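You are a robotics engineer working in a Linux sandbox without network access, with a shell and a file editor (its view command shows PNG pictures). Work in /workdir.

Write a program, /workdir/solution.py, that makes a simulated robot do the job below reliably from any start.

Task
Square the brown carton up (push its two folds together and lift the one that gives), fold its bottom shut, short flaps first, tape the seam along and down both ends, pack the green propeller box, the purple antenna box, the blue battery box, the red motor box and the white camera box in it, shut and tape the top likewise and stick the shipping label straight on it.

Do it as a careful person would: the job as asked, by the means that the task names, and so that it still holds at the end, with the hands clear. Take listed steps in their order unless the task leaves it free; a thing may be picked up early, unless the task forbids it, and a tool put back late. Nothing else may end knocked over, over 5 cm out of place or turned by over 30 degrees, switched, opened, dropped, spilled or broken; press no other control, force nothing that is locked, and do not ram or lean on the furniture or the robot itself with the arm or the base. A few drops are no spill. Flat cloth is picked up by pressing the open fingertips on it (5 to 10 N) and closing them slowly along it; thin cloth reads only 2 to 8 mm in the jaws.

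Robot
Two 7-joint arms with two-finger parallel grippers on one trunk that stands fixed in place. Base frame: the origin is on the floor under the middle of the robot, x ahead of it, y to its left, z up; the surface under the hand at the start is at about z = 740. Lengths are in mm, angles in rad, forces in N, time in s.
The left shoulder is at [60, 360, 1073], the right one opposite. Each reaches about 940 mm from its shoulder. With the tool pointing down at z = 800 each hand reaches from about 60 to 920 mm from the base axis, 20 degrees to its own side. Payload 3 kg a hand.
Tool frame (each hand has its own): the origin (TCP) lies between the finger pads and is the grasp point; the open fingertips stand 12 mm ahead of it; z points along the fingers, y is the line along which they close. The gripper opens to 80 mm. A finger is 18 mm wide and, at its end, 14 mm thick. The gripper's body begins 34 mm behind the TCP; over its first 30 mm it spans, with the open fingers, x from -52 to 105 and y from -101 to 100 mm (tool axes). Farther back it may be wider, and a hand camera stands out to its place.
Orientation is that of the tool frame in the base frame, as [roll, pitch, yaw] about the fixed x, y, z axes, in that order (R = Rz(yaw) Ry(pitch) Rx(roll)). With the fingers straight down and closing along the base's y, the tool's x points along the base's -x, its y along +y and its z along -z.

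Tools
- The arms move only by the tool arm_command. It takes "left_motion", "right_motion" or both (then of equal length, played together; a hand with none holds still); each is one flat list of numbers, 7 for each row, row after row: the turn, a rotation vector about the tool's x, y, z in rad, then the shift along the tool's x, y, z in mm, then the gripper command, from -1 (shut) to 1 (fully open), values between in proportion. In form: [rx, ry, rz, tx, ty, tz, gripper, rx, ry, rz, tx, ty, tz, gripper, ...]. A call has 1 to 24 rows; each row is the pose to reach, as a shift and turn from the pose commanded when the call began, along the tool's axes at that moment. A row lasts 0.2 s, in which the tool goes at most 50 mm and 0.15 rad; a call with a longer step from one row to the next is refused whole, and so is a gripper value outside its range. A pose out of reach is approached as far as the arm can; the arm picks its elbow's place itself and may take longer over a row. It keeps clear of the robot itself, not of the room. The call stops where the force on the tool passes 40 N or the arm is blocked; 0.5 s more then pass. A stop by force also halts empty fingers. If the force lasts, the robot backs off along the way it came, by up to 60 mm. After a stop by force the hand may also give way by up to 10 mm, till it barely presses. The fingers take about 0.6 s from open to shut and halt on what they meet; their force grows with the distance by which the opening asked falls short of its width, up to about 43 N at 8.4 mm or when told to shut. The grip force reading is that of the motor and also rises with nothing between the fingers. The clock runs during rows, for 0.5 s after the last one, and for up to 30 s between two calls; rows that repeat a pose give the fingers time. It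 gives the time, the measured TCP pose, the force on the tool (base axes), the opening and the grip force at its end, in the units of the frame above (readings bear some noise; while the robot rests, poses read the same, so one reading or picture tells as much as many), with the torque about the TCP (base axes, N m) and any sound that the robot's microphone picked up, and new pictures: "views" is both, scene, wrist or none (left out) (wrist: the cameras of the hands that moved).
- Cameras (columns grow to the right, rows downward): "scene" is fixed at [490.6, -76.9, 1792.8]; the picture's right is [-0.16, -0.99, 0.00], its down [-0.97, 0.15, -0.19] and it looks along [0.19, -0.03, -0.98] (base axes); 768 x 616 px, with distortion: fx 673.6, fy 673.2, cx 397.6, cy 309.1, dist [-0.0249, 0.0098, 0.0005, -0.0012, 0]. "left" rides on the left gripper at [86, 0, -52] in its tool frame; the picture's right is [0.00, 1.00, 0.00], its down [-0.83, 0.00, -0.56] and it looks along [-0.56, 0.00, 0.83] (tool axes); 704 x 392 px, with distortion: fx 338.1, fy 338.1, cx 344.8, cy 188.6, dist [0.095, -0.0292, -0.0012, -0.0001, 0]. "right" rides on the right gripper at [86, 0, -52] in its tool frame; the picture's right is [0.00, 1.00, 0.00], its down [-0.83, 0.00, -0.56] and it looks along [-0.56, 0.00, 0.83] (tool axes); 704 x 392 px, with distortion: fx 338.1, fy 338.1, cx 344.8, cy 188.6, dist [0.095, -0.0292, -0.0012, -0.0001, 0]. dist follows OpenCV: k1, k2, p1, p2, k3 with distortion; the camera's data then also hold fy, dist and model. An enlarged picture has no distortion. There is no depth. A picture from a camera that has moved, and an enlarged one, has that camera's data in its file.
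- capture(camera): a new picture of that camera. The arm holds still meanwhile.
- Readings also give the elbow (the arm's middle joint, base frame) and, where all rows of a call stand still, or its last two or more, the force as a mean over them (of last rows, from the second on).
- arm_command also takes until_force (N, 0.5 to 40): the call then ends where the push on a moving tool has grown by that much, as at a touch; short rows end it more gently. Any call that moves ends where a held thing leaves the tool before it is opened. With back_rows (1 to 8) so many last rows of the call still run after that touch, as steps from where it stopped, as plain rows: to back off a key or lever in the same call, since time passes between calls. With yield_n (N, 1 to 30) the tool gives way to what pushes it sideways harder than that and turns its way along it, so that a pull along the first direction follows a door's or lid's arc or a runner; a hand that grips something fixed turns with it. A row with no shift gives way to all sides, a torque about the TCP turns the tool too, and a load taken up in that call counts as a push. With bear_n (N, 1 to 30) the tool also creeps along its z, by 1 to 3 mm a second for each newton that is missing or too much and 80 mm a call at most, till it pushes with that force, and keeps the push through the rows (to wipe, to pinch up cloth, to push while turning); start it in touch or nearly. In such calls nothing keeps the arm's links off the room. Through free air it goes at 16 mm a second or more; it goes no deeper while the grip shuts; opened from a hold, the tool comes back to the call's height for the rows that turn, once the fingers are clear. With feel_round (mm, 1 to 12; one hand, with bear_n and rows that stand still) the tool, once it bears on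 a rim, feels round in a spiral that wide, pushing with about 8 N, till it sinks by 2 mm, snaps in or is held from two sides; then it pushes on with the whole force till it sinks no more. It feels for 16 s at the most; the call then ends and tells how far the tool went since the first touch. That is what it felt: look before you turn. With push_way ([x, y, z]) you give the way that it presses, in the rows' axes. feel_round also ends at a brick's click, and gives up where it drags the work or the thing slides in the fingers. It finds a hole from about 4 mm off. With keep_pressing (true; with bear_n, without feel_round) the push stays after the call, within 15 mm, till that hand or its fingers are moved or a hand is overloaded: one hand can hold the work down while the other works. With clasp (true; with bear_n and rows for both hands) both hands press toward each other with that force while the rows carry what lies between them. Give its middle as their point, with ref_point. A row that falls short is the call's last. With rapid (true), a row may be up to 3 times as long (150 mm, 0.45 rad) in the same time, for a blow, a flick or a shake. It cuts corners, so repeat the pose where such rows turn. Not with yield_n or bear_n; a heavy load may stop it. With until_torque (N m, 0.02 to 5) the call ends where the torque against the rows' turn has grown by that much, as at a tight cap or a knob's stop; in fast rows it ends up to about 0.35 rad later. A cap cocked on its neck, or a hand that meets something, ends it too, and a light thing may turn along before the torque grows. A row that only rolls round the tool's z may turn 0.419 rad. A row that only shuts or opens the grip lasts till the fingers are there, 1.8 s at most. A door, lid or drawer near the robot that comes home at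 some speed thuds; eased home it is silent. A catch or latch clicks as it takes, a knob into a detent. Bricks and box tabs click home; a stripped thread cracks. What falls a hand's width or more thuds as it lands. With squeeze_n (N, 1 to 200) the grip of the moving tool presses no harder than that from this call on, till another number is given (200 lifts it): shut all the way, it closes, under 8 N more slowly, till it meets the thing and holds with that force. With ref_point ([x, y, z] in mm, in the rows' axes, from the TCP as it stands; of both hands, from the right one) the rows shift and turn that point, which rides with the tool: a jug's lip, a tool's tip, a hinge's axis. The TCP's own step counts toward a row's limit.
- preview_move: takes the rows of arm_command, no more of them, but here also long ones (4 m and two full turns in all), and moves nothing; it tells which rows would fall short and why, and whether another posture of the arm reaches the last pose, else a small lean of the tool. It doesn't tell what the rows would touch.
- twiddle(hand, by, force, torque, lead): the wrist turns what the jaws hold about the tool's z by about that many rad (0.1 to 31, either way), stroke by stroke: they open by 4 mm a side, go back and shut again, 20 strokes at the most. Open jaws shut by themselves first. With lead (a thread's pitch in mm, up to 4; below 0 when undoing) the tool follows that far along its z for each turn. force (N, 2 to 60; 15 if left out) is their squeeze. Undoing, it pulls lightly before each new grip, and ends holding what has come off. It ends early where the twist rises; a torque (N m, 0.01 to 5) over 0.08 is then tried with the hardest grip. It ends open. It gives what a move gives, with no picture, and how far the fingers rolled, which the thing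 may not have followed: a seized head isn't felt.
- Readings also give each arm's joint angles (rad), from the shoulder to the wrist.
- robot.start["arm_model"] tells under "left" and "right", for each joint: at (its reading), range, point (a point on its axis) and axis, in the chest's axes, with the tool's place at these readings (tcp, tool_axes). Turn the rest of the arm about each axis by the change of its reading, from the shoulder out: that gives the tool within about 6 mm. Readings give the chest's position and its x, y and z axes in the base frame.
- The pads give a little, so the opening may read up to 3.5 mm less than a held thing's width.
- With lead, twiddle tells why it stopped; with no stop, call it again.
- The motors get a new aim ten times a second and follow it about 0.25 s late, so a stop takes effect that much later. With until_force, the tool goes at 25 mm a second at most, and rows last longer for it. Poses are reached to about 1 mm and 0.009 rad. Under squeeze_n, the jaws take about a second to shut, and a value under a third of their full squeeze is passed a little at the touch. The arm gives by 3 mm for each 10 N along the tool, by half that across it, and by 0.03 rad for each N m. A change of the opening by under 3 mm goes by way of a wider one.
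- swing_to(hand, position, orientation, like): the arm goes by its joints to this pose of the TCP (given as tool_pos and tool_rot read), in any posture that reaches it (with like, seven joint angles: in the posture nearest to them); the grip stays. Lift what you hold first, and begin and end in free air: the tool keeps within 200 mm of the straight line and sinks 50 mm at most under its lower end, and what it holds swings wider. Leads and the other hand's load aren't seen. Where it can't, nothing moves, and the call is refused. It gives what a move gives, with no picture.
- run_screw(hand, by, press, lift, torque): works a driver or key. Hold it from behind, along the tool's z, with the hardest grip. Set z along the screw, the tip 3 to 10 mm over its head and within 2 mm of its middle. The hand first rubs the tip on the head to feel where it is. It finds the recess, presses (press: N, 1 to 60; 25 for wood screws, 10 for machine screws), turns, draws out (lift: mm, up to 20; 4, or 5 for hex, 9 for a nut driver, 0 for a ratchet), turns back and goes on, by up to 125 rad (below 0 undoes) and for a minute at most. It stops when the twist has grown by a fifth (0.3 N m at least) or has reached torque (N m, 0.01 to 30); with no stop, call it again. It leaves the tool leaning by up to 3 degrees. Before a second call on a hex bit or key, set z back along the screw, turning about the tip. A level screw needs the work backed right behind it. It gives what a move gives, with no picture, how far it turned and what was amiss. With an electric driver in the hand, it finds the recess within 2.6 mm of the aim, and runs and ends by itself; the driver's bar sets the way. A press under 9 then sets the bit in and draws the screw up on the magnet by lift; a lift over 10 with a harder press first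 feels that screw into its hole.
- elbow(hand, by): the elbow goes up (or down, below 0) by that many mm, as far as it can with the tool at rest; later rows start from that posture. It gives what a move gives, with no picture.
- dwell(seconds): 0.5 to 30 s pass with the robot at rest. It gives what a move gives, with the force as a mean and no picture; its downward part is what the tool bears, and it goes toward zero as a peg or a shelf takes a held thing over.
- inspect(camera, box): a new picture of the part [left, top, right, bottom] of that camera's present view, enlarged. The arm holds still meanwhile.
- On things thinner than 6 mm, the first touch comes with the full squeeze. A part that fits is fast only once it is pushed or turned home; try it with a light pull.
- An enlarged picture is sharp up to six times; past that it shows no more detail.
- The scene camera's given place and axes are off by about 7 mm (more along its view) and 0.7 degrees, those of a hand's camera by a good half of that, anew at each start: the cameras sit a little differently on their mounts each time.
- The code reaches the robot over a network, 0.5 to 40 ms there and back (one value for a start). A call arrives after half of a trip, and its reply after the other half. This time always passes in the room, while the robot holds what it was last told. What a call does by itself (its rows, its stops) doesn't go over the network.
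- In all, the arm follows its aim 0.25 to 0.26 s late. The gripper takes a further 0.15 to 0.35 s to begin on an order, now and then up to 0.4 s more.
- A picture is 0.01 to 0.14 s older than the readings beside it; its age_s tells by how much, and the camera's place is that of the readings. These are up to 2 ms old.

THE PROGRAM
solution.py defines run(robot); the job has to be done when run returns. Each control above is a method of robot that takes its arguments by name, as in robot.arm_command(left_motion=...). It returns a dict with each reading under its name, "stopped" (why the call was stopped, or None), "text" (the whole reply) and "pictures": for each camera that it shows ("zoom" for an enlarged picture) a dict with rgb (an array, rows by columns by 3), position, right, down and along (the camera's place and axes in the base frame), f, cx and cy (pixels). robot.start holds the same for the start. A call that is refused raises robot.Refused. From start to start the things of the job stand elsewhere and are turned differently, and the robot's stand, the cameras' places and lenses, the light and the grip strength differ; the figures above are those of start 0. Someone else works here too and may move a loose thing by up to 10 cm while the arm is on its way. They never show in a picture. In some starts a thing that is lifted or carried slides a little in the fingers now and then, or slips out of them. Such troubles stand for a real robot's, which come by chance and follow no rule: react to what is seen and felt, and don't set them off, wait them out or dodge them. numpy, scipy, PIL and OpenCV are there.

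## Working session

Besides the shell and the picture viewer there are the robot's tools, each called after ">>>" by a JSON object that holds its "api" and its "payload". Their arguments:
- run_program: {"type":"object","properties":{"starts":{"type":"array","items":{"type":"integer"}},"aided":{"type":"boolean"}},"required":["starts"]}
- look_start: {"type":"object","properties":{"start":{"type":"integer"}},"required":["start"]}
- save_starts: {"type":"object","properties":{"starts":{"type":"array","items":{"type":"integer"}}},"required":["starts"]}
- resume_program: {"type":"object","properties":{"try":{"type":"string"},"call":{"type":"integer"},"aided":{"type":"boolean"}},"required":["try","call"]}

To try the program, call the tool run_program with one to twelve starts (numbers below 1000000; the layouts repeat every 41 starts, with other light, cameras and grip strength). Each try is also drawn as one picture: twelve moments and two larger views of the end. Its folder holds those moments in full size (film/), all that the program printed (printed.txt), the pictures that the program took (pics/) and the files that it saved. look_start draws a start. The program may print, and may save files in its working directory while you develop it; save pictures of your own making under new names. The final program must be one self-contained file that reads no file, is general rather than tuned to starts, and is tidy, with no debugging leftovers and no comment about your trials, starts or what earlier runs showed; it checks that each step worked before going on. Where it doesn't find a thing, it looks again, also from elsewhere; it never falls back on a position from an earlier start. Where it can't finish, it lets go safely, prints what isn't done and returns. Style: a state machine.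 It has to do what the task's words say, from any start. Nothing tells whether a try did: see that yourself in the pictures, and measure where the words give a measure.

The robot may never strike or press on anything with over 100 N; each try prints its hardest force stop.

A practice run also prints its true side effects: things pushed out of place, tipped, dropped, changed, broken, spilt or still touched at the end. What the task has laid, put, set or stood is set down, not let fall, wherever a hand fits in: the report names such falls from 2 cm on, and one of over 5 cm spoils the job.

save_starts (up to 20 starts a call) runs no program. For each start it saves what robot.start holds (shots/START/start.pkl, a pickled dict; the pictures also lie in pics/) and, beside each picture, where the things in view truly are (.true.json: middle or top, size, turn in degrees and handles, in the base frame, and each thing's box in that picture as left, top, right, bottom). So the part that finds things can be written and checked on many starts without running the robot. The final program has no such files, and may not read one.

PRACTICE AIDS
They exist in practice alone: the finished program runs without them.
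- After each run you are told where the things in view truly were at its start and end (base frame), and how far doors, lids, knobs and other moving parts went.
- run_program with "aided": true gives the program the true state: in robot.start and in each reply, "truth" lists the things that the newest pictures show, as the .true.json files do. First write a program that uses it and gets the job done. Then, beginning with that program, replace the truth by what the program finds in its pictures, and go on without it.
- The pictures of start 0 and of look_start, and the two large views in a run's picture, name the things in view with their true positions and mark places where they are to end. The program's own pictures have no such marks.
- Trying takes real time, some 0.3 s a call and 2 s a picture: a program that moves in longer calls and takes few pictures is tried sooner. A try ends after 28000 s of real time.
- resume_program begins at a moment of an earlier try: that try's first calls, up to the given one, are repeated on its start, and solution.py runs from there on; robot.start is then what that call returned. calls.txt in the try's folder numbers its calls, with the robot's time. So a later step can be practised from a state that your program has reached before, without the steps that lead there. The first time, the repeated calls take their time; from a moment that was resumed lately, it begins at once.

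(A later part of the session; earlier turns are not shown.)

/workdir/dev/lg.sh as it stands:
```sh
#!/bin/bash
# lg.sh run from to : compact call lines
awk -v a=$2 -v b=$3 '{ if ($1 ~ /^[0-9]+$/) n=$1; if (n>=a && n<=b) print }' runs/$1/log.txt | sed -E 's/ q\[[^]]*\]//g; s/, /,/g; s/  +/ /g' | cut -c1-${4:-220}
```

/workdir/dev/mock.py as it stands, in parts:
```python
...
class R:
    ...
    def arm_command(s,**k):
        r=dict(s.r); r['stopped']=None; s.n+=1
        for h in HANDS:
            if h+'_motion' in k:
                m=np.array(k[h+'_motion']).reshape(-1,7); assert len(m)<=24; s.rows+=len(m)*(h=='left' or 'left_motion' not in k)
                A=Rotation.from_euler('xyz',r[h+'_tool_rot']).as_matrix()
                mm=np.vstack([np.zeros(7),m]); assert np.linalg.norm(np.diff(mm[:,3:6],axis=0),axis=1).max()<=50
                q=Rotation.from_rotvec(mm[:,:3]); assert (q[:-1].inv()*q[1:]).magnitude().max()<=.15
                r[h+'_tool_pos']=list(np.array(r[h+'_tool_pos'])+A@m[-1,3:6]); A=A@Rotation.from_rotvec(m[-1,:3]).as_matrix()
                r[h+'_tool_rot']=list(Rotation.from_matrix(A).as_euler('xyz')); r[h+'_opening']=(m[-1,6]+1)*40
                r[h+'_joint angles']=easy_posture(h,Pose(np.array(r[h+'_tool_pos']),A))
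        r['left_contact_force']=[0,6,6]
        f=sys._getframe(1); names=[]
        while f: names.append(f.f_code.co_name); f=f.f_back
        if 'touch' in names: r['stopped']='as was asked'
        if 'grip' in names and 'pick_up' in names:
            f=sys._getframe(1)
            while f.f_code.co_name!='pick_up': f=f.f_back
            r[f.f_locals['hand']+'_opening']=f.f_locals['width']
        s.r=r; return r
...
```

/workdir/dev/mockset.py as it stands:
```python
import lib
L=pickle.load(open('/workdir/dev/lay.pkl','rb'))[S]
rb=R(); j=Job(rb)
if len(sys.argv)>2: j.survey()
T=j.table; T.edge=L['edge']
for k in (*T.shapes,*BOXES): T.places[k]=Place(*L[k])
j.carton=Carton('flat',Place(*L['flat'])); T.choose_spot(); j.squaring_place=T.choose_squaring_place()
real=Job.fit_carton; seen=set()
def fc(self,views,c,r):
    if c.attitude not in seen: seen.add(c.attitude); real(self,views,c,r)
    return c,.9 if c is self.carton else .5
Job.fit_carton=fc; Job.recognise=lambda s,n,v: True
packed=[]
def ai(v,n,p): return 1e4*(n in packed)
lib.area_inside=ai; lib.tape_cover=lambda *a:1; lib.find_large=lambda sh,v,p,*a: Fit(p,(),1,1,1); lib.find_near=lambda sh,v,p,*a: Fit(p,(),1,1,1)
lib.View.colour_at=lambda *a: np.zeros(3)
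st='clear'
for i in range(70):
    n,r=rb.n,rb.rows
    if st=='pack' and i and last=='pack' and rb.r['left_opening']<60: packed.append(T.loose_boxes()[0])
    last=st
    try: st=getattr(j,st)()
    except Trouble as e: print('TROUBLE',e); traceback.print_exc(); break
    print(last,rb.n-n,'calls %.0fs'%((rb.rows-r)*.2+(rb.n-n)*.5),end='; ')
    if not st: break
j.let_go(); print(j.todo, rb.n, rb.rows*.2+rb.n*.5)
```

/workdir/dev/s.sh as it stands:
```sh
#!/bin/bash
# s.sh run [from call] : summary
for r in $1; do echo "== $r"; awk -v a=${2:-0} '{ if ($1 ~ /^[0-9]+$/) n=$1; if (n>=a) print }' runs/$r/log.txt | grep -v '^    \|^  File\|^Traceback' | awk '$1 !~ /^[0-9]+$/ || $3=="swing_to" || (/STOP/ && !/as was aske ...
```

```bash
cd /workdir; sed -i "s/=easy_posture(h,Pose(np.array(r\[h+'_tool_pos'\]),A))/=easy_posture(h,Pose(np.array(r[h+'_tool_pos']),A))[0]/" dev/mock.py; dev/s.sh "048_start21 048_start3 048_start10 048_start17" | grep -v 'FIT fla'; dev/lg.sh 048_start17 108 120 | grep '^[0-9]'; sed -n 113,123p dev/base0.py; grep -c . /tmp/p1.txt; grep STUCK /tmp/p1.txt
```

```text
== 048_start21
REC feeder False [] err [999] cpu 0.0 true ([775,52,815],23,0)
PLAN edge 236.0 spot [490,-200,25] sq [440,-245,0] {'board': [816,-247,2],'shirts': [637,347,3]}
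@clear 18 t 24; MOVE blue left True [382.1,25.4,771] [330,75,135] cpu 0.5
@clear 33 t 57; MOVE red left True [517.9,16.5,773] [505,100,45] cpu 0.7
@clear 49 t 79; MOVE white left True [620.6,-12.5,771] [430,150,45] cpu 1.8
91 t140  square:1733>both:1167 | L [441.8,-45.8,753.6] F[1.3,-0.7,0.7] o49.9 | R [447.2,-441.4,759.8] F[0.1,0.1,0.3] o50.2 STOP stopped in row 1 (left hand): the force on the tool passed its limit at 
TROUBLE square Trouble('stopped in row 1 (left hand): the force on the tool passed its limit at 40 N (the readings are from after the stop); the commanded pose is now the measured one')
@assess 117 t 189; FIT lyi [439.4,-192.5,-0.6] [15,0,1,-3] sk-21 ev 0.49 cpu 1 true y-90 t0 mid[440.5,-193] bw=110.8 lw=69.2 rw=69.2
@stand 121 t 192; @assess 128 t 209; FIT inv [487,-206.2,112.4] [0,0,0,0] sk-2 ev 0.50 cpu 3 true y-67 t90 mid[487.5,-201.5] bw=88.4 lw=91.6 rw=91.6
@fold_shorts 132 t 213; FIT inv [487.6,-202.9,112.2] [85,79,-1,0] sk-1 ev 0.56 cpu 2 true y-67 t90 mid[488.5,-202.5] bw=91.3 lbf=81.4 lw=88.7 rbf=87.7 rw=88.7
@turn 141 t 236; FIT inv [495,-200.8,25.1] [87,81,-4,-6] sk1 ev 0.47 cpu 2 true y-155 t90 mid[495,-201.5] bw=92.6 lbf=81.2 lw=87.4 rbf=87.7 rw=87.4
@turn 152 t 256; @fold_longs 152 t 256; 157 t268  fold_longs:1827>close:1813 | L [544.6,-100.3,961.3] F[-3.7,5.4,2.7] o6.1 | R [605.3,-236.9,960.1] F[1.7,-4.8,3] o6.0 STOP stopped in row 9 (left hand): the force on the tool passed its limit
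TROUBLE fold_longs Trouble('stopped in row 9 (left hand): the force on the tool passed its limit at 53 N (the readings are from after the stop); the commanded pose is now the measured one')
@fold_longs 164 t 280; 165 t287 swing_to fold_longs:1804>locate_carton:1504>pictures_from:1480>travel:1477>travel:1213>swing:1222 | L [499.6,340.1,1159.8] F[0.1,-0.7,0.1] o80.2
FIT inv [501.6,-210.6,23.1] [89,82,7,10] sk3 ev 0.51 cpu 2 true y-157 t90 mid[502,-211] bbf=8.4 bw=91.6 fbf=8.1 lbf=81.4 lw=88.4 rbf=87.5 rw=88.4
173 t302  fold_longs:1827>close:1813 | L [553.4,-116.5,962.3] F[-1.6,4.7,3.7] o6.0 | R [608.2,-252.4,962.7] F[2.4,-3.7,2.4] o5.4 STOP stopped in row 8 (left hand): the force on the tool passed its lim
TROUBLE fold_longs Trouble('stopped in row 8 (left hand): the force on the tool passed its limit at 54 N (the readings are from after the stop); the commanded pose is now the measured one')
<run_path>.Trouble: stopped in row 8 (left hand): the force on the tool passed its limit at 54 N (the readings are from after the stop); the commanded pose is now the measured one


== 048_start3
PLAN edge 240.0 spot [490,-215,25] sq [460,-155,0] {'board': [810,-343,4],'shirts': [638,297,4]}
@clear 16 t 19; MOVE blue left True [454,-10.6,771] [330,110,45] cpu 1.5
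@assess 64 t 116; 66 t122 swing_to assess:1750>locate_carton:1504>pictures_from:1480>travel:1477>travel:1213>swing:1222 | L [499.5,339.9,1160.1] F[0,0,0.5] o49.5
FIT lyi [460.4,-107.5,-1.5] [14,0,-4,-4] sk-23 ev 0.47 cpu 1 true y-91 t0 mid[460,-109] bw=111.3 lw=68.7 rw=68.7
@stand 69 t 125; @assess 76 t 142; FIT inv [489.3,-215.4,115.1] [-1,-3,0,-1] sk-0 ev 0.49 cpu 3 true y-65 t90 mid[489,-214] bw=91.6 lw=88.4 rw=88.4
@fold_shorts 80 t 146; FIT inv [489.8,-214,115.7] [88,79,0,0] sk1 ev 0.56 cpu 2 true y-64 t90 mid[488.5,-214] bw=91.8 lbf=79.8 lw=88.2 rbf=88.3 rw=88.2
@turn 89 t 170; FIT inv [492.6,-215.8,25] [89,79,-1,0] sk4 ev 0.59 cpu 2 true y-155 t90 mid[492,-217.5] bw=92.6 lbf=79.6 lw=87.4 rbf=88.3 rw=87.4
@turn 100 t 189; @fold_longs 100 t 189; 105 t202  fold_longs:1827>close:1813 | L [537.4,-116.5,963.2] F[-3.4,4.6,3.8] o5.8 | R [603.4,-258.4,965] F[3.5,-3.2,2.1] o5.7 STOP stopped in row 8 (left hand): the force on the tool passed its limit
TROUBLE fold_longs Trouble('stopped in row 8 (left hand): the force on the tool passed its limit at 55 N (the readings are from after the stop); the commanded pose is now the measured one')
@fold_longs 112 t 214; FIT inv [500.6,-231.9,24.8] [89,79,4,5] sk3 ev 0.57 cpu 2 true y-155 t90 mid[500,-234] bbf=6.1 bw=92 fbf=4.2 lbf=80 lw=88 rbf=88.1 rw=88
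120 t231  fold_longs:1827>close:1813 | L [544.4,-132,963.5] F[-3.7,4,3.6] o7.9 | R [610,-271.9,965.8] F[1.9,-3.7,2.9] o6.9 STOP stopped in row 7 (left hand): the force on the tool passed its limit at 
TROUBLE fold_longs Trouble('stopped in row 7 (left hand): the force on the tool passed its limit at 51 N (the readings are from after the stop); the commanded pose is now the measured one')
@fold_longs 127 t 243; FIT inv [507,-244.5,23.5] [88,79,5,6] sk3 ev 0.58 cpu 2 true y-157 t90 mid[506.5,-247] bbf=6.7 bw=91.8 fbf=5.3 lbf=79.7 lw=88.2 rbf=88 rw=88.2
135 t259  fold_longs:1827>close:1813 | L [553.9,-144.4,964.9] F[-2.3,4.2,2.4] o7.4 | R [614.1,-288.8,963] F[3.6,-3.8,-0.1] o5.5 STOP stopped in row 7 (left hand): the force on the tool passed its limi
TROUBLE fold_longs Trouble('stopped in row 7 (left hand): the force on the tool passed its limit at 49 N (the readings are from after the stop); the commanded pose is now the measured one')
<run_path>.Trouble: stopped in row 7 (left hand): the force on the tool passed its limit at 49 N (the readings are from after the stop); the commanded pose is now the measured one


== 048_start10
PLAN edge 288.0 spot [502,-110,30] sq [480,-155,0] {'board': [839,-160,4],'shirts': [686,413,-1]}
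@clear 16 t 19; MOVE green left True [438.3,158.3,763] [408,190,45] cpu 0.2
@assess 65 t 118; FIT lyi [480.8,-109.5,3.3] [15,-2,-5,-3] sk-23 ev 0.50 cpu 1 true y-87 t0 mid[482.5,-110.5] bw=111.2 lw=68.8 rw=68.8
@stand 69 t 121; @assess 76 t 137; 78 t146 swing_to assess:1750>locate_carton:1504>pictures_from:1480>travel:1477>travel:1213>swing:1222 | R [499.5,-580.1,1160.3] F[-0.5,-0.5,0.5] o60.5
FIT inv [500.9,-112.1,119.8] [-1,-1,0,-1] sk-1 ev 0.52 cpu 4 true y-60 t90 mid[500,-111.5] bw=90.1 lw=89.9 rw=89.9
@fold_shorts 81 t 151; FIT inv [498.9,-110.7,119.8] [87,81,-1,0] sk0 ev 0.59 cpu 1 true y-60 t90 mid[500,-110] bw=91.4 lbf=81.6 lw=88.6 rbf=87 rw=88.6
@turn 90 t 177; FIT inv [505.2,-110.9,31.8] [86,81,0,0] sk4 ev 0.57 cpu 1 true y-150 t90 mid[505.5,-111] bw=92.6 lbf=81.5 lw=87.4 rbf=87 rw=87.4
@turn 101 t 196; @fold_longs 101 t 196; 106 t209  fold_longs:1827>close:1813 | L [539.8,-10,962.9] F[-3.5,3.4,5.1] o8.0 | R [616.7,-132.3,962.7] F[4.2,-3.3,2.7] o5.8 STOP stopped in row 9 (left hand): the force on the tool passed its limit 
TROUBLE fold_longs Trouble('stopped in row 9 (left hand): the force on the tool passed its limit at 51 N (the readings are from after the stop); the commanded pose is now the measured one')
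@fold_longs 113 t 222; FIT inv [512.3,-121.8,31.9] [86,81,8,8] sk3 ev 0.56 cpu 2 true y-150 t90 mid[513,-122] bbf=9.2 bw=91.6 fbf=8.9 lbf=82 lw=88.4 rbf=86.8 rw=88.4
121 t239  fold_longs:1827>close:1813 | L [548.6,-22,962.1] F[-2.4,3.6,3.8] o7.6 | R [624.5,-143.5,963.8] F[3.1,-3.3,0.8] o6.0 STOP stopped in row 8 (left hand): the force on the tool passed its limit 
TROUBLE fold_longs Trouble('stopped in row 8 (left hand): the force on the tool passed its limit at 49 N (the readings are from after the stop); the commanded pose is now the measured one')
@fold_longs 128 t 251; FIT inv [519.4,-132,32.1] [86,82,8,10] sk3 ev 0.57 cpu 1 true y-149 t90 mid[520,-132.5] bbf=9.8 bw=91.5 fbf=9.8 lbf=81.9 lw=88.5 rbf=86.7 rw=88.5
136 t266  fold_longs:1827>close:1813 | L [555.3,-33.1,962] F[-3.2,3.1,2.3] o6.2 | R [631.2,-154.8,963.6] F[2.2,-4.3,1.2] o5.2 STOP stopped in row 7 (left hand): the force on the tool passed its limit 
TROUBLE fold_longs Trouble('stopped in row 7 (left hand): the force on the tool passed its limit at 50 N (the readings are from after the stop); the commanded pose is now the measured one')
<run_path>.Trouble: stopped in row 7 (left hand): the force on the tool passed its limit at 50 N (the readings are from after the stop); the commanded pose is now the measured one


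== 048_start17
REC gun True [800.1,-512.8,8.5] err [999] cpu 0.2 true []
PLAN edge 292.0 spot [490,-200,25] sq [480,-245,0] {'board': [825,-170,-3],'shirts': [686,414,-1]}
@clear 16 t 19; MOVE green left True [504.2,89.9,763] [412,100,90] cpu 0.5
@assess 63 t 109; FIT lyi [483.5,-198.6,-0.5] [2,-6,4,2] sk-18 ev 0.40 cpu 1 true y-91 t0 mid[484.5,-194] bw=110.7 lw=69.3 rw=69.3
@stand 67 t 112; @assess 74 t 130; FIT inv [485.4,-202.3,113.1] [-2,0,-1,0] sk-1 ev 0.51 cpu 4 true y-66 t90 mid[486.5,-201] bw=90.2 lw=89.8 rw=89.8
@fold_shorts 78 t 134; FIT inv [485.4,-198.8,113.8] [87,78,0,0] sk0 ev 0.59 cpu 2 true y-66 t90 mid[486.5,-199.5] bw=91.6 lbf=78.9 lw=88.4 rbf=87.2 rw=88.4
@turn 87 t 157; 96 t179 swing_to turn:1797>locate_carton:1504>pictures_from:1480>travel:1477>travel:1213>swing:1222 | L [499.9,340.1,1160.2] F[-0.6,0,-1.1] o79.7
FIT inv [492.2,-197.5,24.7] [90,80,0,0] sk3 ev 0.52 cpu 2 true y-155 t90 mid[493,-198.5] bw=92.6 lbf=78.8 lw=87.4 rbf=87.2 rw=87.4
@turn 99 t 182; @fold_longs 99 t 182; 104 t194  fold_longs:1827>close:1813 | L [537.3,-93.7,964.7] F[-3.3,5.3,1.1] o5.9 | R [602.7,-239.6,964.4] F[3.5,-4.7,0.2] o6.9 STOP stopped in row 7 (left hand): the force on the tool passed its limi
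TROUBLE fold_longs Trouble('stopped in row 7 (left hand): the force on the tool passed its limit at 50 N (the readings are from after the stop); the commanded pose is now the measured one')
@fold_longs 111 t 206; FIT inv [502.1,-213.6,29.7] [87,79,5,1] sk4 ev 0.55 cpu 2 true y-153 t90 mid[503,-213] bbf=4.8 bw=92.3 lbf=79.2 lw=87.7 rbf=87 rw=87.7
119 t221  fold_longs:1827>close:1813 | L [536.6,-107.1,965.2] F[-3.6,3.5,1.4] o6.3 | R [614.5,-247.1,964.2] F[3.5,-5.9,-0.4] o5.6 STOP stopped in row 7 (left hand): the force on the tool passed its li
TROUBLE fold_longs Trouble('stopped in row 7 (left hand): the force on the tool passed its limit at 48 N (the readings are from after the stop); the commanded pose is now the measured one')
@fold_longs 126 t 233; FIT inv [509.7,-225,30.1] [87,78,5,2] sk4 ev 0.54 cpu 2 true y-152 t90 mid[510.5,-225] bbf=5.4 bw=92.1 fbf=3.2 lbf=79 lw=87.9 rbf=86.9 rw=87.9
134 t249  fold_longs:1827>close:1813 | L [543.1,-117.9,966.8] F[-3.7,3.4,1.5] o6.3 | R [624.4,-255.2,964.8] F[3.6,-3.4,0.2] o6.4 STOP stopped in row 7 (left hand): the force on the tool passed its lim
TROUBLE fold_longs Trouble('stopped in row 7 (left hand): the force on the tool passed its limit at 52 N (the readings are from after the stop); the commanded pose is now the measured one')
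<run_path>.Trouble: stopped in row 7 (left hand): the force on the tool passed its limit at 52 N (the readings are from after the stop); the commanded pose is now the measured one


108 t199 let_go:1646>unload:1639>grip:1179 | L [528.5,-74.1,984.4] F[0.5,0.2,0.3] o12.0
109 t200 let_go:1646>travel:1210>rise:1186 | L [527.2,-74.4,1111.0] F[-0.1,-0.1,-0.2] o12.0 | R [611.4,-258.1,1109.2] F[-0.1,0.8,0.4] o11.6
110 t205 let_go:1646>travel:1214 | L [500.5,339.5,1108.0] F[-0.2,-0.3,-0.1] o79.7 | R [498.4,-580.0,1110.3] F[-0.2,-0.3,0.2] o80.0
111 t206 let_go:1646>travel:1214 | L [500.7,339.2,1108.0] F[-0.9,0.6,-0.2] o79.7 | R [498.7,-579.8,1110.1] F[0.6,-0.1,0.3] o80.0
112 t209 fold_longs:1804>locate_carton:1504>pictures_from:1480>travel:1477>travel:1214 | L [492.9,-22.5,1158.6] F[-0.4,0.0,-0.9] o79.7 | R [492.6,-371.6,1156.0] F[0.2,0.2,0.0] o80.0
113 t209 capture fold_longs:1804>locate_carton:1504>pictures_from:1481>look:740>capture:733 left
114 t209 capture fold_longs:1804>locate_carton:1504>pictures_from:1481>look:740>capture:733 right
115 t216 fold_longs:1827>close:1810>travel:1477>travel:1214 | L [495.9,-38.8,1113.9] F[-0.1,0.0,0.0] o6.5 | R [634.6,-313.5,1115.8] F[-0.3,-0.5,0.0] o5.6
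116 t217 fold_longs:1827>close:1810>travel:1477>travel:1214 | L [497.4,-39.1,1050.0] F[-0.2,-0.3,-0.3] o6.5 | R [649.0,-306.1,1053.3] F[-0.4,0.4,0.2] o5.6
117 t218 fold_longs:1827>close:1811 | L [505.1,-56.8,966.9] F[-0.4,-0.8,0.3] o6.5 | R [640.2,-289.3,967.1] F[-1.0,0.5,0.1] o5.6
118 t219 fold_longs:1827>close:1812 | L [519.2,-77.0,966.8] F[0.7,-0.3,0.2] o6.5 | R [625.1,-265.3,966.3] F[-0.3,-1.3,0.3] o5.6
119 t221 fold_longs:1827>close:1813 | L [536.6,-107.1,965.2] F[-3.6,3.5,1.4] o6.3 | R [614.5,-247.1,964.2] F[3.5,-5.9,-0.4] o5.6 STOP stopped in row 7 (left hand): the force on the tool passed its limit at 48 N (the read
120 t222 let_go:1646>withdraw:1632 | R [623.7,-263.6,983.8] F[0.5,0.8,0.2] o5.4
def longs(A,c,W,hz):
    def P(h,th,r,off=0,up=0,a=65):
        s=SG[h]; t=np.radians(th)
        d=np.array([0,-s*np.sin(t),np.cos(t)]); n=np.array([0,s*np.cos(t),np.sin(t)])
        return tip(c+Z*(hz+up)+W@(Y*s*76.8+d*r+n*(1.8+off)),W@side(h,a),-9)+(6,)
    def to(seq,**kw):
        A.both([P('left',*q) for q in seq],[P('right',*q) for q in seq],**kw); Fs(A,str(seq[-1])); t=snap(A.r); return t
    to([(0,45,70,90),(0,45,30)])
    to([(0,45,15)])
    to([(t,45) for t in range(0,91,10)],keep=True,step=15)
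    to([(70,45),(45,45),(30,45,15),(0,45,60,60)],keep=True)
41
```

```bash
cd /workdir; grep -l 'longs(' runs/0[1-4]*/solution.py | while read f; do sed -n '/^def run/,$p' $f | grep -q 'longs(\|range(0,91' && echo $f; done | tr '\n' ' '; for r in 020 021 022 023; do echo == $r; grep -A1 '^(90, 45\|^(0, 45, 15' runs/${r}_start21/printed.txt | cut -c1-200|head -8; done
```

```text
runs/022_start21/solution.py runs/024_start21/solution.py runs/028_start21/solution.py runs/031_start21/solution.py runs/032_start21/solution.py runs/033_start21/solution.py runs/034_start21/solution.py runs/035_start21/solution.py == 020
== 021
== 022
== 023
```

View /workdir/runs/048_start3/film.png

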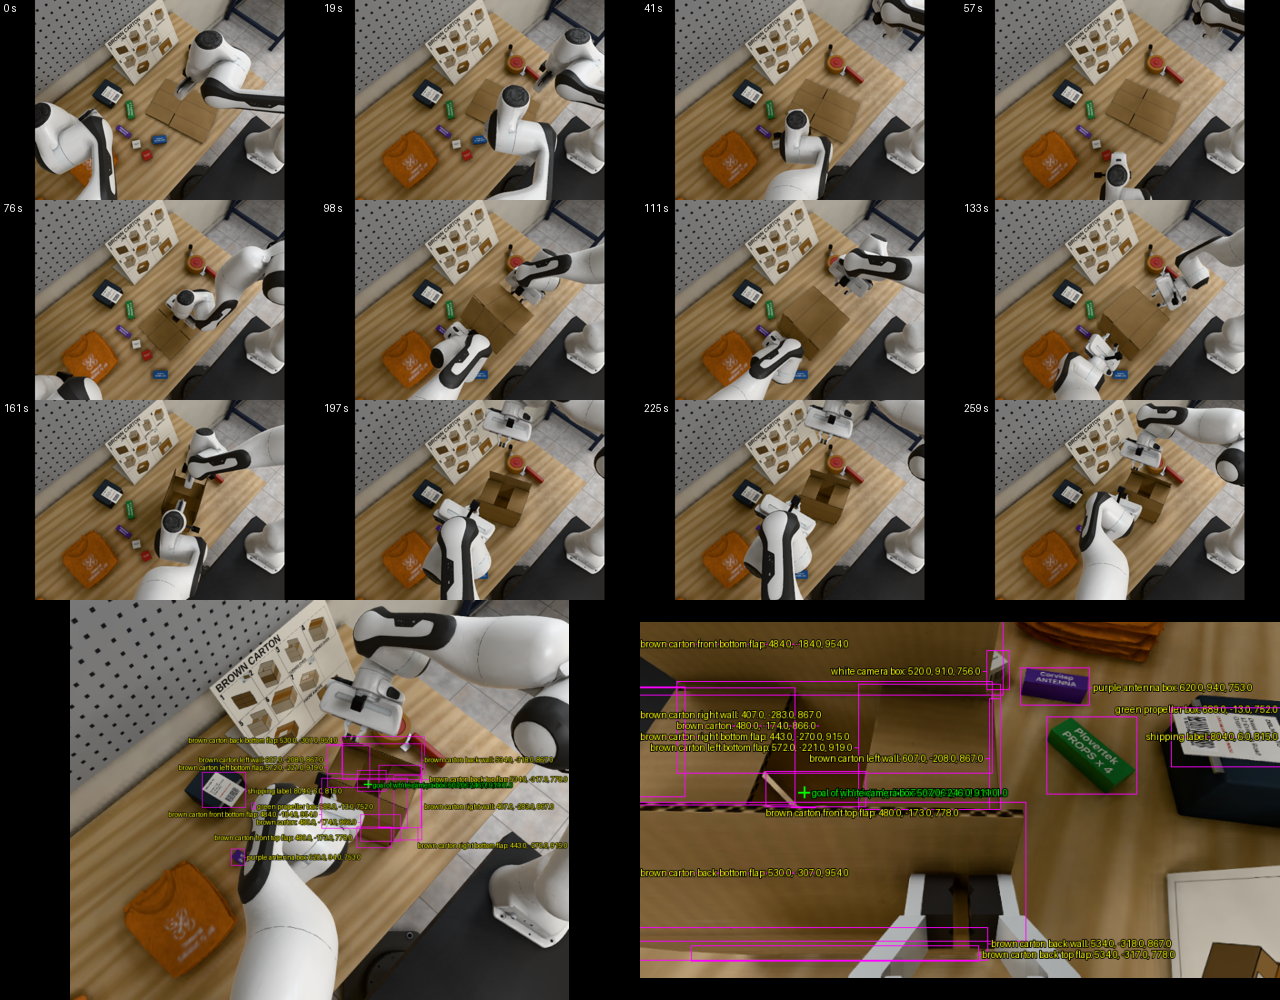

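```bash
cd /workdir; cut -c1-190 runs/022_start21/printed.txt | tail -14; echo; cut -c1-190 runs/024_start21/printed.txt | head -14; sed -n '/^def run/,$p' runs/031_start21/solution.py | cut -c1-190 | head -14;  cut -c1-190 runs/031_start21/printed.txt | head -8
```

```text
(20, np.float64(58.0)) t=168.2 L [ 618.4 -186.   991. ] F[ 5.2 -0.8  3.3] T[-0.03  0.13  0.03] o49.0 R [ 419.6 -200.3  990.2] F[-4.8  2.3  5.9] T[ 0.05 -0.14  0.1 ] o49.2 
SNAP   [c [442.0, -193.0, 866.0] y-88 t90] fbf=16.4 bbf=15.3 bw=91.7 lbf=87.3 rbf=93.9 rw=88.3 lw=88.3 ftf=0.7
(35, np.float64(56.5)) t=169.4 L [ 603.6 -186.   985.2] F[ 3.1 -2.   7.8] T[-0.04  0.22  0.08] o49.5 R [ 434.1 -200.   982.2] F[-2.5  1.6  6.1] T[ 0.04 -0.22  0.07] o49.3 
SNAP   [c [441.0, -193.0, 866.0] y-88 t90] fbf=32.4 bbf=30.1 bw=91.4 rbf=93.9 lbf=87.3 rw=88.6 lw=88.6 ftf=0.8
(50, np.float64(55.0)) t=170.6 L [ 593.6 -185.7  974.8] F[0.7 0.1 7.7] T[-0.02  0.3   0.  ] o50.0 R [ 445.  -200.4  972.7] F[-0.8  1.6  6.9] T[ 0.03 -0.32  0.03] o49.8 
SNAP   [c [441.0, -193.0, 866.0] y-88 t90] fbf=46.7 bbf=44.2 bw=91.2 rbf=93.9 lbf=87.7 rw=88.8 lw=88.8 ftf=0.8 btf=0.4
(70, np.float64(48.5)) t=171.8 L [ 588.7 -186.2  956.2] F[-3.   0.4  8.5] T[-0.02  0.31 -0.04] o50.4 R [ 449.  -201.5  954.8] F[ 2.3 -0.7  6.9] T[-0.01 -0.31 -0.01] o50.5 
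SNAP   [c [441.0, -193.0, 866.0] y-88 t90] bbf=62.6 fbf=64.4 bw=91.2 rbf=93.9 lbf=88.6 rw=88.8 lw=88.8 ftf=0.7 btf=0.4
(85, np.float64(43.625)) t=173.0 L [ 588.8 -187.4  942.1] F[-3.4 -0.3  7.1] T[-0.02  0.33 -0.05] o50.7 R [ 449.4 -200.7  943.1] F[4.3 0.3 7.7] T[ 0.04 -0.32 -0.01] o50.8 
SNAP   [c [442.0, -193.0, 866.0] y-88 t90] bbf=78.1 fbf=76.9 bw=91.2 rbf=93.9 lbf=89.1 rw=88.8 lw=88.8 btf=0.7 ftf=0.5
(90, np.float64(42.0)) t=174.2 L [ 589.1 -187.4  939. ] F[-5.6  1.2  6.9] T[-0.04  0.31 -0.04] o50.8 R [ 447.8 -200.9  938.5] F[ 4.9 -0.5  6.1] T[ 0.01 -0.33 -0.04] o50.8 
SNAP   [c [442.0, -193.0, 866.0] y-88 t90] bbf=81.8 fbf=82.2 bw=91.2 rbf=93.9 lbf=89.3 rw=88.8 lw=88.8 ftf=0.6 btf=0.6
(0, 60, 20, 40, 60) t=177.4 L [ 658.1 -130.2 1032.7] F[-0.1 -0.4  0.4] T[0.01 0.02 0.  ] o49.9 R [ 379.5 -256.8 1035.1] F[ 0.4  0.2 -0.6] T[ 0.    0.02 -0.01] o50.1 
SNAP   [c [442.0, -194.0, 866.0] y-87 t90] bbf=41.1 fbf=40.9 lbf=87.3 bw=90.9 rbf=93.8 lw=89.1 rw=89.1 btf=1.1 ftf=0.4

 t=160.1 L [ 517.1   12.9 1036.6] F[-0.2 -0.6  0. ] T[-0.01  0.   -0.02] o80.0 R [ 517.7 -401.8 1032. ] F[ 0.1 -0.3  0. ] T[-0.03 -0.01 -0.02] o80.1 
grip t=169.8 L [ 442.9 -189.7  978.3] F[-0.7  0.3 -0.5] T[ 0.    0.02 -0.02] o3.1 R [ 517.3 -401.8 1032.1] F[-0.2 -0.5  0. ] T[-0.01 -0.01 -0.06] o80.1 
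set t=174.5 L [558.9 -91.4 979.4] F[ 0.3  0.  -0.3] T[ 0.02 -0.05 -0.02] o3.1 R [ 517.3 -401.8 1032.2] F[ 0.3  0.6 -0.3] T[-0.05 -0.03 -0.01] o80.1 
SNAP   [c [557.0, -91.0, 868.0] y-179 t90] fbf=-0.1 lbf=87.2 rbf=93.8 bbf=0.4 lw=87.4 rw=87.4 bw=92.6 ftf=0.4
SNAP   [c [557.0, -90.0, 866.0] y-180 t90] fbf=0 lbf=87.2 bbf=0.4 rbf=93.8 lw=87.5 bw=92.5 rw=87.5 ftf=0.4
[ 557. -167.    0.] -180.0
(0, 45, 30) t=181.1 L [554.9 -53.6 975.9] F[ 0.6 -0.6 -0.6] T[0.   0.01 0.01] o6.2 R [ 555.8 -283.9  975.7] F[ 0.2 -0.2 -0.4] T[0.02 0.   0.02] o6.2 
SNAP   [c [557.0, -90.0, 866.0] y-180 t90] fbf=0 bbf=0.4 bw=92.5 lbf=87.2 rbf=93.8 lw=87.5 rw=87.5 ftf=0.4
(0, 45, 15) t=181.9 L [557.3 -67.1 974.1] F[0.2 0.3 0.2] T[0.03 0.02 0.  ] o6.2 R [ 556.5 -267.2  974.6] F[ 0.1 -0.6 -0.2] T[-0.01  0.02 -0.02] o6.2 
SNAP   [c [557.0, -90.0, 866.0] y-180 t90] fbf=0 bbf=0.4 bw=92.5 lbf=87.2 rbf=93.8 lw=87.5 rw=87.5 ftf=0.4
(90, 45) t=184.7 L [ 556.7 -126.1  931.8] F[0.  1.2 5.7] T[-0.01  0.    0.01] o6.2 R [ 558.1 -206.   935.9] F[-0.1 -1.9  5.9] T[-0.04 -0.01  0.  ] o6.2 
SNAP   [c [558.0, -88.0, 866.0] y-180 t90] fbf=90.2 bbf=84.9 bw=92.2 lbf=89.9 rbf=93.8 lw=87.8 rw=87.8 ftf=4.2
(0, 45, 60, 60) t=186.6 L [ 555.3  -19.6 1029. ] F[-0.1  0.  -0.7] T[-0.03 -0.05 -0.04] o6.3 R [ 558.3 -311.6 1038.3] F[0.4 0.4 0.5] T[-0.06  0.01 -0.01] o6.2 
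SNAP   [c [557.0, -87.0, 866.0] y-180 t90] fbf=44.8 bbf=41.2 bw=92.3 lbf=88.5 rbf=93.8 lw=87.7 rw=87.7 ftf=1.7
def run(robot):
    A=Arms(robot); A.grip['right']=-1; A.grip['left']=1
    c,W=centre(snap(robot)); print(c)
    tape(A,c,W,919,held=True)
    putgun(A,(625,-505),19)
    c,W=centre(snap(robot,keys=['gun']))
    A.go('right',A.look('right',c+[190,-120,1060],c+[100,0,890],-Z)); robot.capture(camera='right')
    A.go('right',(c+[50,-250,1100],DOWN))
    flip(A,c,W,(510,-190),np.eye(3),-1)
    c,W=centre(snap(robot)); print(c)
    openlongs(A,c,W)
SNAP   [c [584.0, -124.0, 866.0] y-172 t90] rbf=93.8 rw=87.6 bbf=88.1 fbf=89.8 bw=92.4 lbf=89.7 rtf=-0
[ 598.18 -199.55    0.  ]
[-136  -58    2] roller -130.5 -60.3 N -0.9 up 0.1 o 22.1 
[-128  -58    2] roller -128.7 -57.1 N -0.1 up 0.1 o 22.1 
[-125  -58    2] roller -125.8 -55.6 N 0.6 up 0.0 o 22.1 
[-122  -58    2] roller -123.5 -54.7 N -0.5 up -1.0 o 22.1 
[-119  -58    2] roller -119.7 -54.4 N -0.6 up 1.0 o 22.1 
[-116  -58    2] roller -117.5 -54.5 N -0.5 up 0.1 o 22.1 
```

```bash
cd /workdir; sed -n '/^def run/,$p' runs/021_start21/solution.py | cut -c1-190 | head -24; cut -c1-180 runs/021_start21/printed.txt | sed 's/T\[[^]]*\]//g' | tail -22;  dev/lg.sh 048_start3 81 86 | grep '^[0-9]' | cut -d'|' -f2-
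```

```text
def run(robot):
    A=Arms(robot); Fs(A)
    turn(A,np.array([459,-196.5,860.]),rot(Z,3),np.array([520+41,-196.5,865.5]),np.eye(3),0,0)
    t=snap(robot)
    c=(np.array(t['c left wall']['centre'])+t['c right wall']['centre'])/2; c[2]=913; W=rot(Z,t['c']['yaw']+90); print(c)
    shorts(A,c,W,30)
(-40, 45) t=137.6 L [518.   -8.3 957.2] F[-0.2  0.1 -0.1]  o80.0 R [ 521.3 -382.8  959.9] F[-0.2 -1.3 -0.8]  o80.1 
SNAP   [c [444.0, -193.0, 866.0] y-90 t90] lbf=0 rbf=-0 lw=88.5 rw=88.5 ltf=0 rtf=-0 fbf=0.4 bbf=0.4 bw=91.5
 left [518.   -8.3 957.2] err [-2.5  -2.34 -2.04] F [-0.2  0.1 -0.1] op 80.0 q [0.37 0.21 0.27 2.18 0.27 0.62 0.43]
 right [ 521.3 -382.8  959.9] err [0.8  0.24 0.66] F [-0.2 -1.3 -0.8] op 80.1 q [-0.99 -0.1   0.87  2.46  0.47  0.84 -0.46]
(-25, 45) t=138.4 L [522.  -20.1 960.6] F[ 0.4  0.  -0.8]  o80.0 R [ 519.7 -367.8  956.8] F[-0.1 -1.1 -0.1]  o80.1 
SNAP   [c [444.0, -193.0, 866.0] y-90 t90] rbf=-0 lbf=0 rw=88.5 lw=88.5 rtf=-0 bbf=0.4 fbf=0.4 ltf=0 bw=91.5 btf=0.5
(29, 0) t=140.8 L [522.4 -75.5 922.2] F[-0.6 -2.1  6.2]  o80.0 R [ 518.1 -313.   915.1] F[1.4 3.3 5.4]  o80.1 
SNAP   [c [443.0, -192.0, 866.0] y-90 t90] lbf=78.6 rw=89.3 rbf=91 lw=89.3 rtf=-0 ltf=0 bbf=0.4 fbf=0.4 bw=90.7
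 left [522.4 -75.5 922.2] err [ 1.9  -0.54  7.96] F [-0.6 -2.1  6.2] op 80.0 q [0.46 0.39 0.28 2.03 0.18 0.56 0.56]
 right [ 518.1 -313.   915.1] err [-2.4   1.04  0.86] F [1.4 3.3 5.4] op 80.1 q [-0.9   0.02  0.94  2.52  0.43  0.65 -0.3 ]
(29, -10) t=141.8 L [522.2 -75.5 909.4] F[ 0.1 -1.9  5.4]  o80.0 R [ 518.  -314.3  904.4] F[ 0.8 -0.2  6.1]  o80.1 
SNAP   [c [443.0, -192.0, 866.0] y-91 t90] rw=89.3 lw=89.3 lbf=101.8 rbf=112.5 rtf=-0 ltf=0 bw=90.7 bbf=0.4 fbf=0.4
(29, -15) t=142.6 L [523.1 -74.7 904.8] F[-0.9  0.   6.1]  o80.0 R [ 518.5 -313.6  899.8] F[0.1 2.2 3.8]  o80.1 
SNAP   [c [444.0, -192.0, 866.0] y-91 t90] rw=89.3 lw=89.3 rbf=120 lbf=110.5 rtf=-0 ltf=0 bw=90.7 bbf=0.4 fbf=0.4
(29, -20) t=143.4 L [522.5 -73.9 899.7] F[ 0.  -1.2  5.6]  o80.0 R [ 517.9 -311.7  893.7] F[-0.1  1.4  4.5]  o80.1 
SNAP   [c [443.0, -192.0, 866.0] y-90 t90] rw=89.3 lw=89.3 rbf=126.7 lbf=119.5 rtf=-0 ltf=0 bw=90.7 bbf=0.4 fbf=0.4
(29, -25) t=144.2 L [520.8 -75.1 894. ] F[-1.1 -1.3  4.4]  o80.0 R [ 517.8 -312.1  889.1] F[1.2 0.5 3.9]  o80.1 
SNAP   [c [443.0, -192.0, 866.0] y-90 t90] rw=89.3 lw=89.3 rbf=132.9 lbf=126.2 rtf=-0 ltf=0 bw=90.7 fbf=0.4 bbf=0.4
(29, -30) t=145.0 L [520.8 -75.2 889.6] F[-1.7 -0.7  4. ]  o80.0 R [ 517.6 -313.6  883.2] F[0.9 1.9 4.4]  o80.1 
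SNAP   [c [442.0, -192.0, 866.0] y-90 t90] rw=89.3 lw=89.3 rbf=140.2 lbf=131.1 rtf=-0 ltf=0 bw=90.7 fbf=0.4 bbf=0.4
(-60, 120) t=148.2 L [ 523.5   17.  1038.3] F[ 0.5 -0.3 -0.3]  o80.0 R [ 519.  -403.8 1033.4] F[ 0.3 -0.2 -0.3]  o80.1 
SNAP   [c [443.0, -193.0, 866.0] y-90 t90] rbf=72.7 lbf=67.9 rw=89.5 lw=89.5 bbf=0.4 fbf=0.4 rtf=-0 ltf=0 bw=90.5
 L [489.7,39.1,1111.2] F[0.3,-1.0,0.9] o79.4 | R [490.1,-467.7,1109.3] F[0.4,-0.3,-0.6] o80.0
 L [411.1,-47.8,1032.8] F[-0.4,-0.3,-0.6] o79.4 | R [568.7,-384.2,1038.2] F[0.6,1.0,-0.4] o80.0
 L [412.1,-47.7,970.5] F[0.6,0.9,-0.7] o79.4 | R [568.2,-382.3,968.2] F[0.8,0.2,-0.3] o80.0
 L [437.5,-106.1,907.1] F[-0.3,-0.6,2.0] o79.4 | R [538.9,-323.8,905.0] F[0.3,0.3,0.9] o80.0
 L [423.9,-80.3,1038.3] F[-0.2,-0.5,0.1] o79.4 | R [551.5,-349.6,1038.2] F[0.0,-0.8,0.0] o80.0
 L [424.2,-81.1,1109.9] F[-0.6,0.2,0.4] o79.4 | R [551.1,-350.8,1111.3] F[0.6,0.6,0.3] o80.0
```

```bash
cd /workdir; grep -A14 '^def shorts' runs/022_start21/solution.py | cut -c1-190; sed -n '/^def run/,$p' runs/022_start21/solution.py | cut -c1-190 | head -12; cut -c1-180 runs/022_start21/printed.txt | sed 's/T\[[^]]*\]//g' | head -16
```

```text
def shorts(A,c,W):
    def P(h,i,z,roll=15):
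        s=SG[h]
        return tip(c+W@np.array([0,s*(106.8-i),z]),W@rot(X,-roll*s)@DOWN,0,-s*40)+(80,)
    def to(seq,**kw):
        A.both([P('left',*q) for q in seq],[P('right',*q) for q in seq],**kw); Fs(A,str(seq[-1])); return snap(A.r)
    to([(29,60)]); to([(29,30)]); A.show()
    to([(29,-15),(24,-30,10)],keep=True,step=8)
    for i in (18,14,10,7): to([(i,-32,np.interp(i,[7,24],[2,10]))],keep=True,step=6)
    to([(20,-25,10),(29,-10),(29,20),(20,100),(-60,120)],keep=True,step=15)
def longs(A,c,W):
    def P(h,th,r,off=0,up=0,y0=5,a=42,op=50):
        s=SG[h]; t=np.radians(th)
        d=np.array([-s*np.sin(t),0,np.cos(t)]); n=np.array([s*np.cos(t),0,np.sin(t)])
        return tip(c+W@(X*s*76.8+Y*s*y0+Z*(4+up)+d*r+n*(1.8+off)),W@side(h,a),-9,op/2+14)+(op,)
def run(robot):
    A=Arms(robot); Fs(A)
    c=np.array([519.5,-193.5,913]); W=np.eye(3)
    shorts(A,c,W)
    longs(A,c,W)
 t=148.4 L [ 523.2   17.2 1038.8] F[-0.3 -0.6  0. ]  o80.0 R [ 519.  -403.3 1034. ] F[ 0.  -0.4  0.1]  o80.1 
(29, 60) t=149.7 L [519.5 -74.3 971.7] F[-0.6  0.   0.2]  o80.0 R [ 520.4 -314.1  973.2] F[-0.9 -0.1  0.7]  o80.1 
SNAP   [c [443.0, -194.0, 866.0] y-90 t90] lbf=68.4 rbf=73.2 lw=89.9 rw=89.9 fbf=0.4 bbf=0.4 bw=90.1 ltf=0 rtf=-0
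(29, 30) t=150.6 L [520.3 -75.2 945.5] F[ 0.5 -0.7 -0.5]  o80.0 R [ 519.7 -312.9  944.1] F[ 1.   0.3 -0.6]  o80.1 
SNAP   [c [443.0, -194.0, 866.0] y-90 t90] lbf=68.4 rbf=73.2 rw=89.9 lw=89.9 bbf=0.4 fbf=0.4 bw=90.1 rtf=-0 ltf=0
 left [520.3 -75.2 945.5] err [ 0.8  -1.24  1.26] F [ 0.5 -0.7 -0.5] op 80.0 q [0.47 0.34 0.27 2.02 0.17 0.62 0.58]
 right [ 519.7 -312.9  944.1] err [ 0.2   0.14 -0.14] F [ 1.   0.3 -0.6] op 80.1 q [-0.95 -0.09  0.99  2.49  0.5   0.75 -0.34]
(24, -30, 10) t=152.8 L [518.8 -71.9 890.4] F[ 0.1 -0.2  3.7]  o80.0 R [ 517.8 -315.6  887.8] F[-0.4  2.1  3.4]  o80.1 
SNAP   [c [443.0, -194.0, 866.0] y-90 t90] rw=90 lw=90 rbf=141.1 lbf=138.6 rtf=-0 ltf=0 bw=90 fbf=0.4 bbf=0.4
(18, -32, np.float64(7.176470588235294)) t=153.6 L [519.1 -67.3 888.7] F[ 0.2 -4.9  1.1]  o80.0 R [ 517.7 -320.9  887.2] F[ 0.1  2.6 -0.5]  o80
SNAP   [c [443.0, -193.0, 866.0] y-90 t90] rw=90 lw=90 rbf=150.2 lbf=147.4 rtf=-0 ltf=0 bw=90 fbf=0.4 bbf=0.4
(14, -32, np.float64(5.294117647058823)) t=154.4 L [518.7 -63.4 891.6] F[-0.2 -4.4  1.3]  o80.0 R [ 517.7 -324.6  887.8] F[-0.1  3.7  0.2]  
SNAP   [c [443.0, -192.0, 867.0] y-90 t90] rw=90 lw=90 rbf=158.4 lbf=150.1 rtf=-0 ltf=0 bw=90 fbf=0.4 bbf=0.4
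(10, -32, np.float64(3.411764705882353)) t=155.3 L [518.8 -59.2 892.5] F[ 0.4 -3.8  0.5]  o80.0 R [ 517.6 -329.5  889.3] F[ 0.1  4.6 -0.2]  
SNAP   [c [442.0, -189.0, 868.0] y-90 t90] lw=89.9 rw=89.9 rbf=171 lbf=152.7 rtf=-0 ltf=0 bw=90.1 fbf=0.4 bbf=0.4
(7, -32, np.float64(2.0)) t=156.1 L [518.5 -56.2 892.5] F[-0.5 -5.  -0.7]  o80.0 R [ 516.8 -331.2  891.3] F[-0.1  5.5 -0.6]  o80.1 
```

```bash
cd /workdir; dev/lg.sh 048_start21 84 92 | cut -c1-200 | sed 's/ t[0-9]* [^|]*|/ /'; dev/lg.sh 048_start21 103 116 | cut -c1-200 | sed 's/ t[0-9]* [^|]*|/ /' | grep -v 'fit\|capt'; grep 'STATE square' runs/048*/log.txt; for s in 21 3 10 17; do grep 'square:1732' runs/048_start$s/log.txt | awk 'NR%4==0' | sed -E 's/ q\[[^]]*\]//g' | cut -d'|' -f2-; done
```

```text
84 t132 capture slide:1707>locate_carton:1504>pictures_from:1481>look:740>capture:733 right
 fit flat [442.4,-243.5,0.2] [0.0,0.0,0.0,0.0] skew 0.0 ev 0.45 rad 0 cpu 0.5
 FIT fla [442.4,-243.5,0.2] ev 0.45 cpu 1 true y-89 t0 mid[442.5,-242.0] bw=178
STATE square call 84 t 132
85  L [441.3,-66.7,1040.5] F[-0.3,0.3,-0.1] o80.1 | R [440.2,-414.9,1039.8] F[0.9,0.8,-0.6] o80.3
86  L [441.9,-44.1,924.9] F[-1.0,0.9,1.3] o80.1 | R [443.0,-444.9,930.3] F[-0.7,0.2,-0.3] o80.3
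87 t136 capture square:1727>pictures_from:1481>look:740>capture:733 left
88 t136 capture square:1727>pictures_from:1481>look:740>capture:733 right
 fit flat [444.4,-243.0,0.9] [0.0,0.0,0.0,0.0] skew 0.0 ev 0.39 rad 0 cpu 0.4
 FIT fla [444.4,-243.0,0.9] ev 0.39 cpu 0 true y-89 t0 mid[442.5,-242.0] bw=178
89  L [440.5,-38.4,774.2] F[-0.9,-0.8,0.7] o49.9 | R [445.8,-446.4,779.0] F[0.0,0.8,0.9] o50.2
90  L [443.4,-41.3,757.8] F[0.0,0.6,1.8] o49.9 | R [447.9,-444.5,763.9] F[-0.4,0.0,0.0] o50.2
91  L [441.8,-45.8,753.6] F[1.3,-0.7,0.7] o49.9 | R [447.2,-441.4,759.8] F[0.1,0.1,0.3] o50.2 STOP stopped in row 1 (left hand): the force on the tool passed its limit at 4
TROUBLE square Trouble('stopped in row 1 (left hand): the force on the tool passed its limit at 40 N (the readings are from after the stop); the commanded pose is now the measured one')
92  R [447.7,-446.1,796.2] F[1.0,-0.2,0.1] o50.2
 FIT fla [441.9,-240.6,0.5] ev 0.49 cpu 1 true y-89 t0 mid[442.5,-242.0] bw=178
STATE square call 104 t 156
105  L [442.7,-65.5,1039.6] F[0.1,0.9,-0.6] o80.1 | R [444.0,-416.1,1041.8] F[0.4,-0.9,0.3] o79.9
106  L [438.3,-40.2,925.4] F[0.5,0.0,-0.4] o80.1 | R [445.2,-438.5,927.6] F[0.8,0.7,0.4] o79.9
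 FIT fla [441.5,-242.1,0.4] ev 0.46 cpu 0 true y-89 t0 mid[442.5,-242.0] bw=178
109  L [439.3,-36.9,771.7] F[0.0,-0.2,-0.7] o50.2 | R [446.4,-448.8,779.4] F[0.2,-0.2,-1.2] o50.0
110  L [439.1,-41.3,758.9] F[0.1,0.6,0.3] o50.2 | R [440.9,-442.0,763.5] F[0.3,-0.1,-0.1] o50.0
111  L [440.5,-44.7,753.8] F[-0.2,-0.4,0.1] o50.2 | R [442.1,-438.2,759.4] F[-1.1,-0.5,0.6] o50.0
112  L [441.0,-46.2,753.9] F[-0.6,0.1,0.1] o50.2 | R [441.9,-438.2,760.5] F[-0.2,-1.4,-0.6] o50.0
113  L [440.6,-82.1,868.1] F[1.0,1.3,-0.4] o49.9 | R [441.3,-380.8,871.1] F[-1.4,-2.2,-1.1] o50.1
114  L [440.1,-84.8,867.5] F[-0.5,1.5,-0.2] o50.0 | R [442.3,-334.0,896.0] F[-0.8,-2.5,2.7] o50.1
115  L [441.1,-48.7,779.9] F[-1.0,0.5,-0.8] o49.8 | R [441.3,-290.9,906.8] F[-0.4,-2.2,13.5] o50.1
116  R [440.4,-388.8,955.8] F[0.7,-0.6,-0.2] o50.1
runs/048_start10/log.txt:STATE square call 52 t 87
runs/048_start17/log.txt:STATE square call 50 t 78
runs/048_start21/log.txt:STATE square call 84 t 132
runs/048_start21/log.txt:STATE square call 104 t 156
runs/048_start3/log.txt:STATE square call 51 t 85
```

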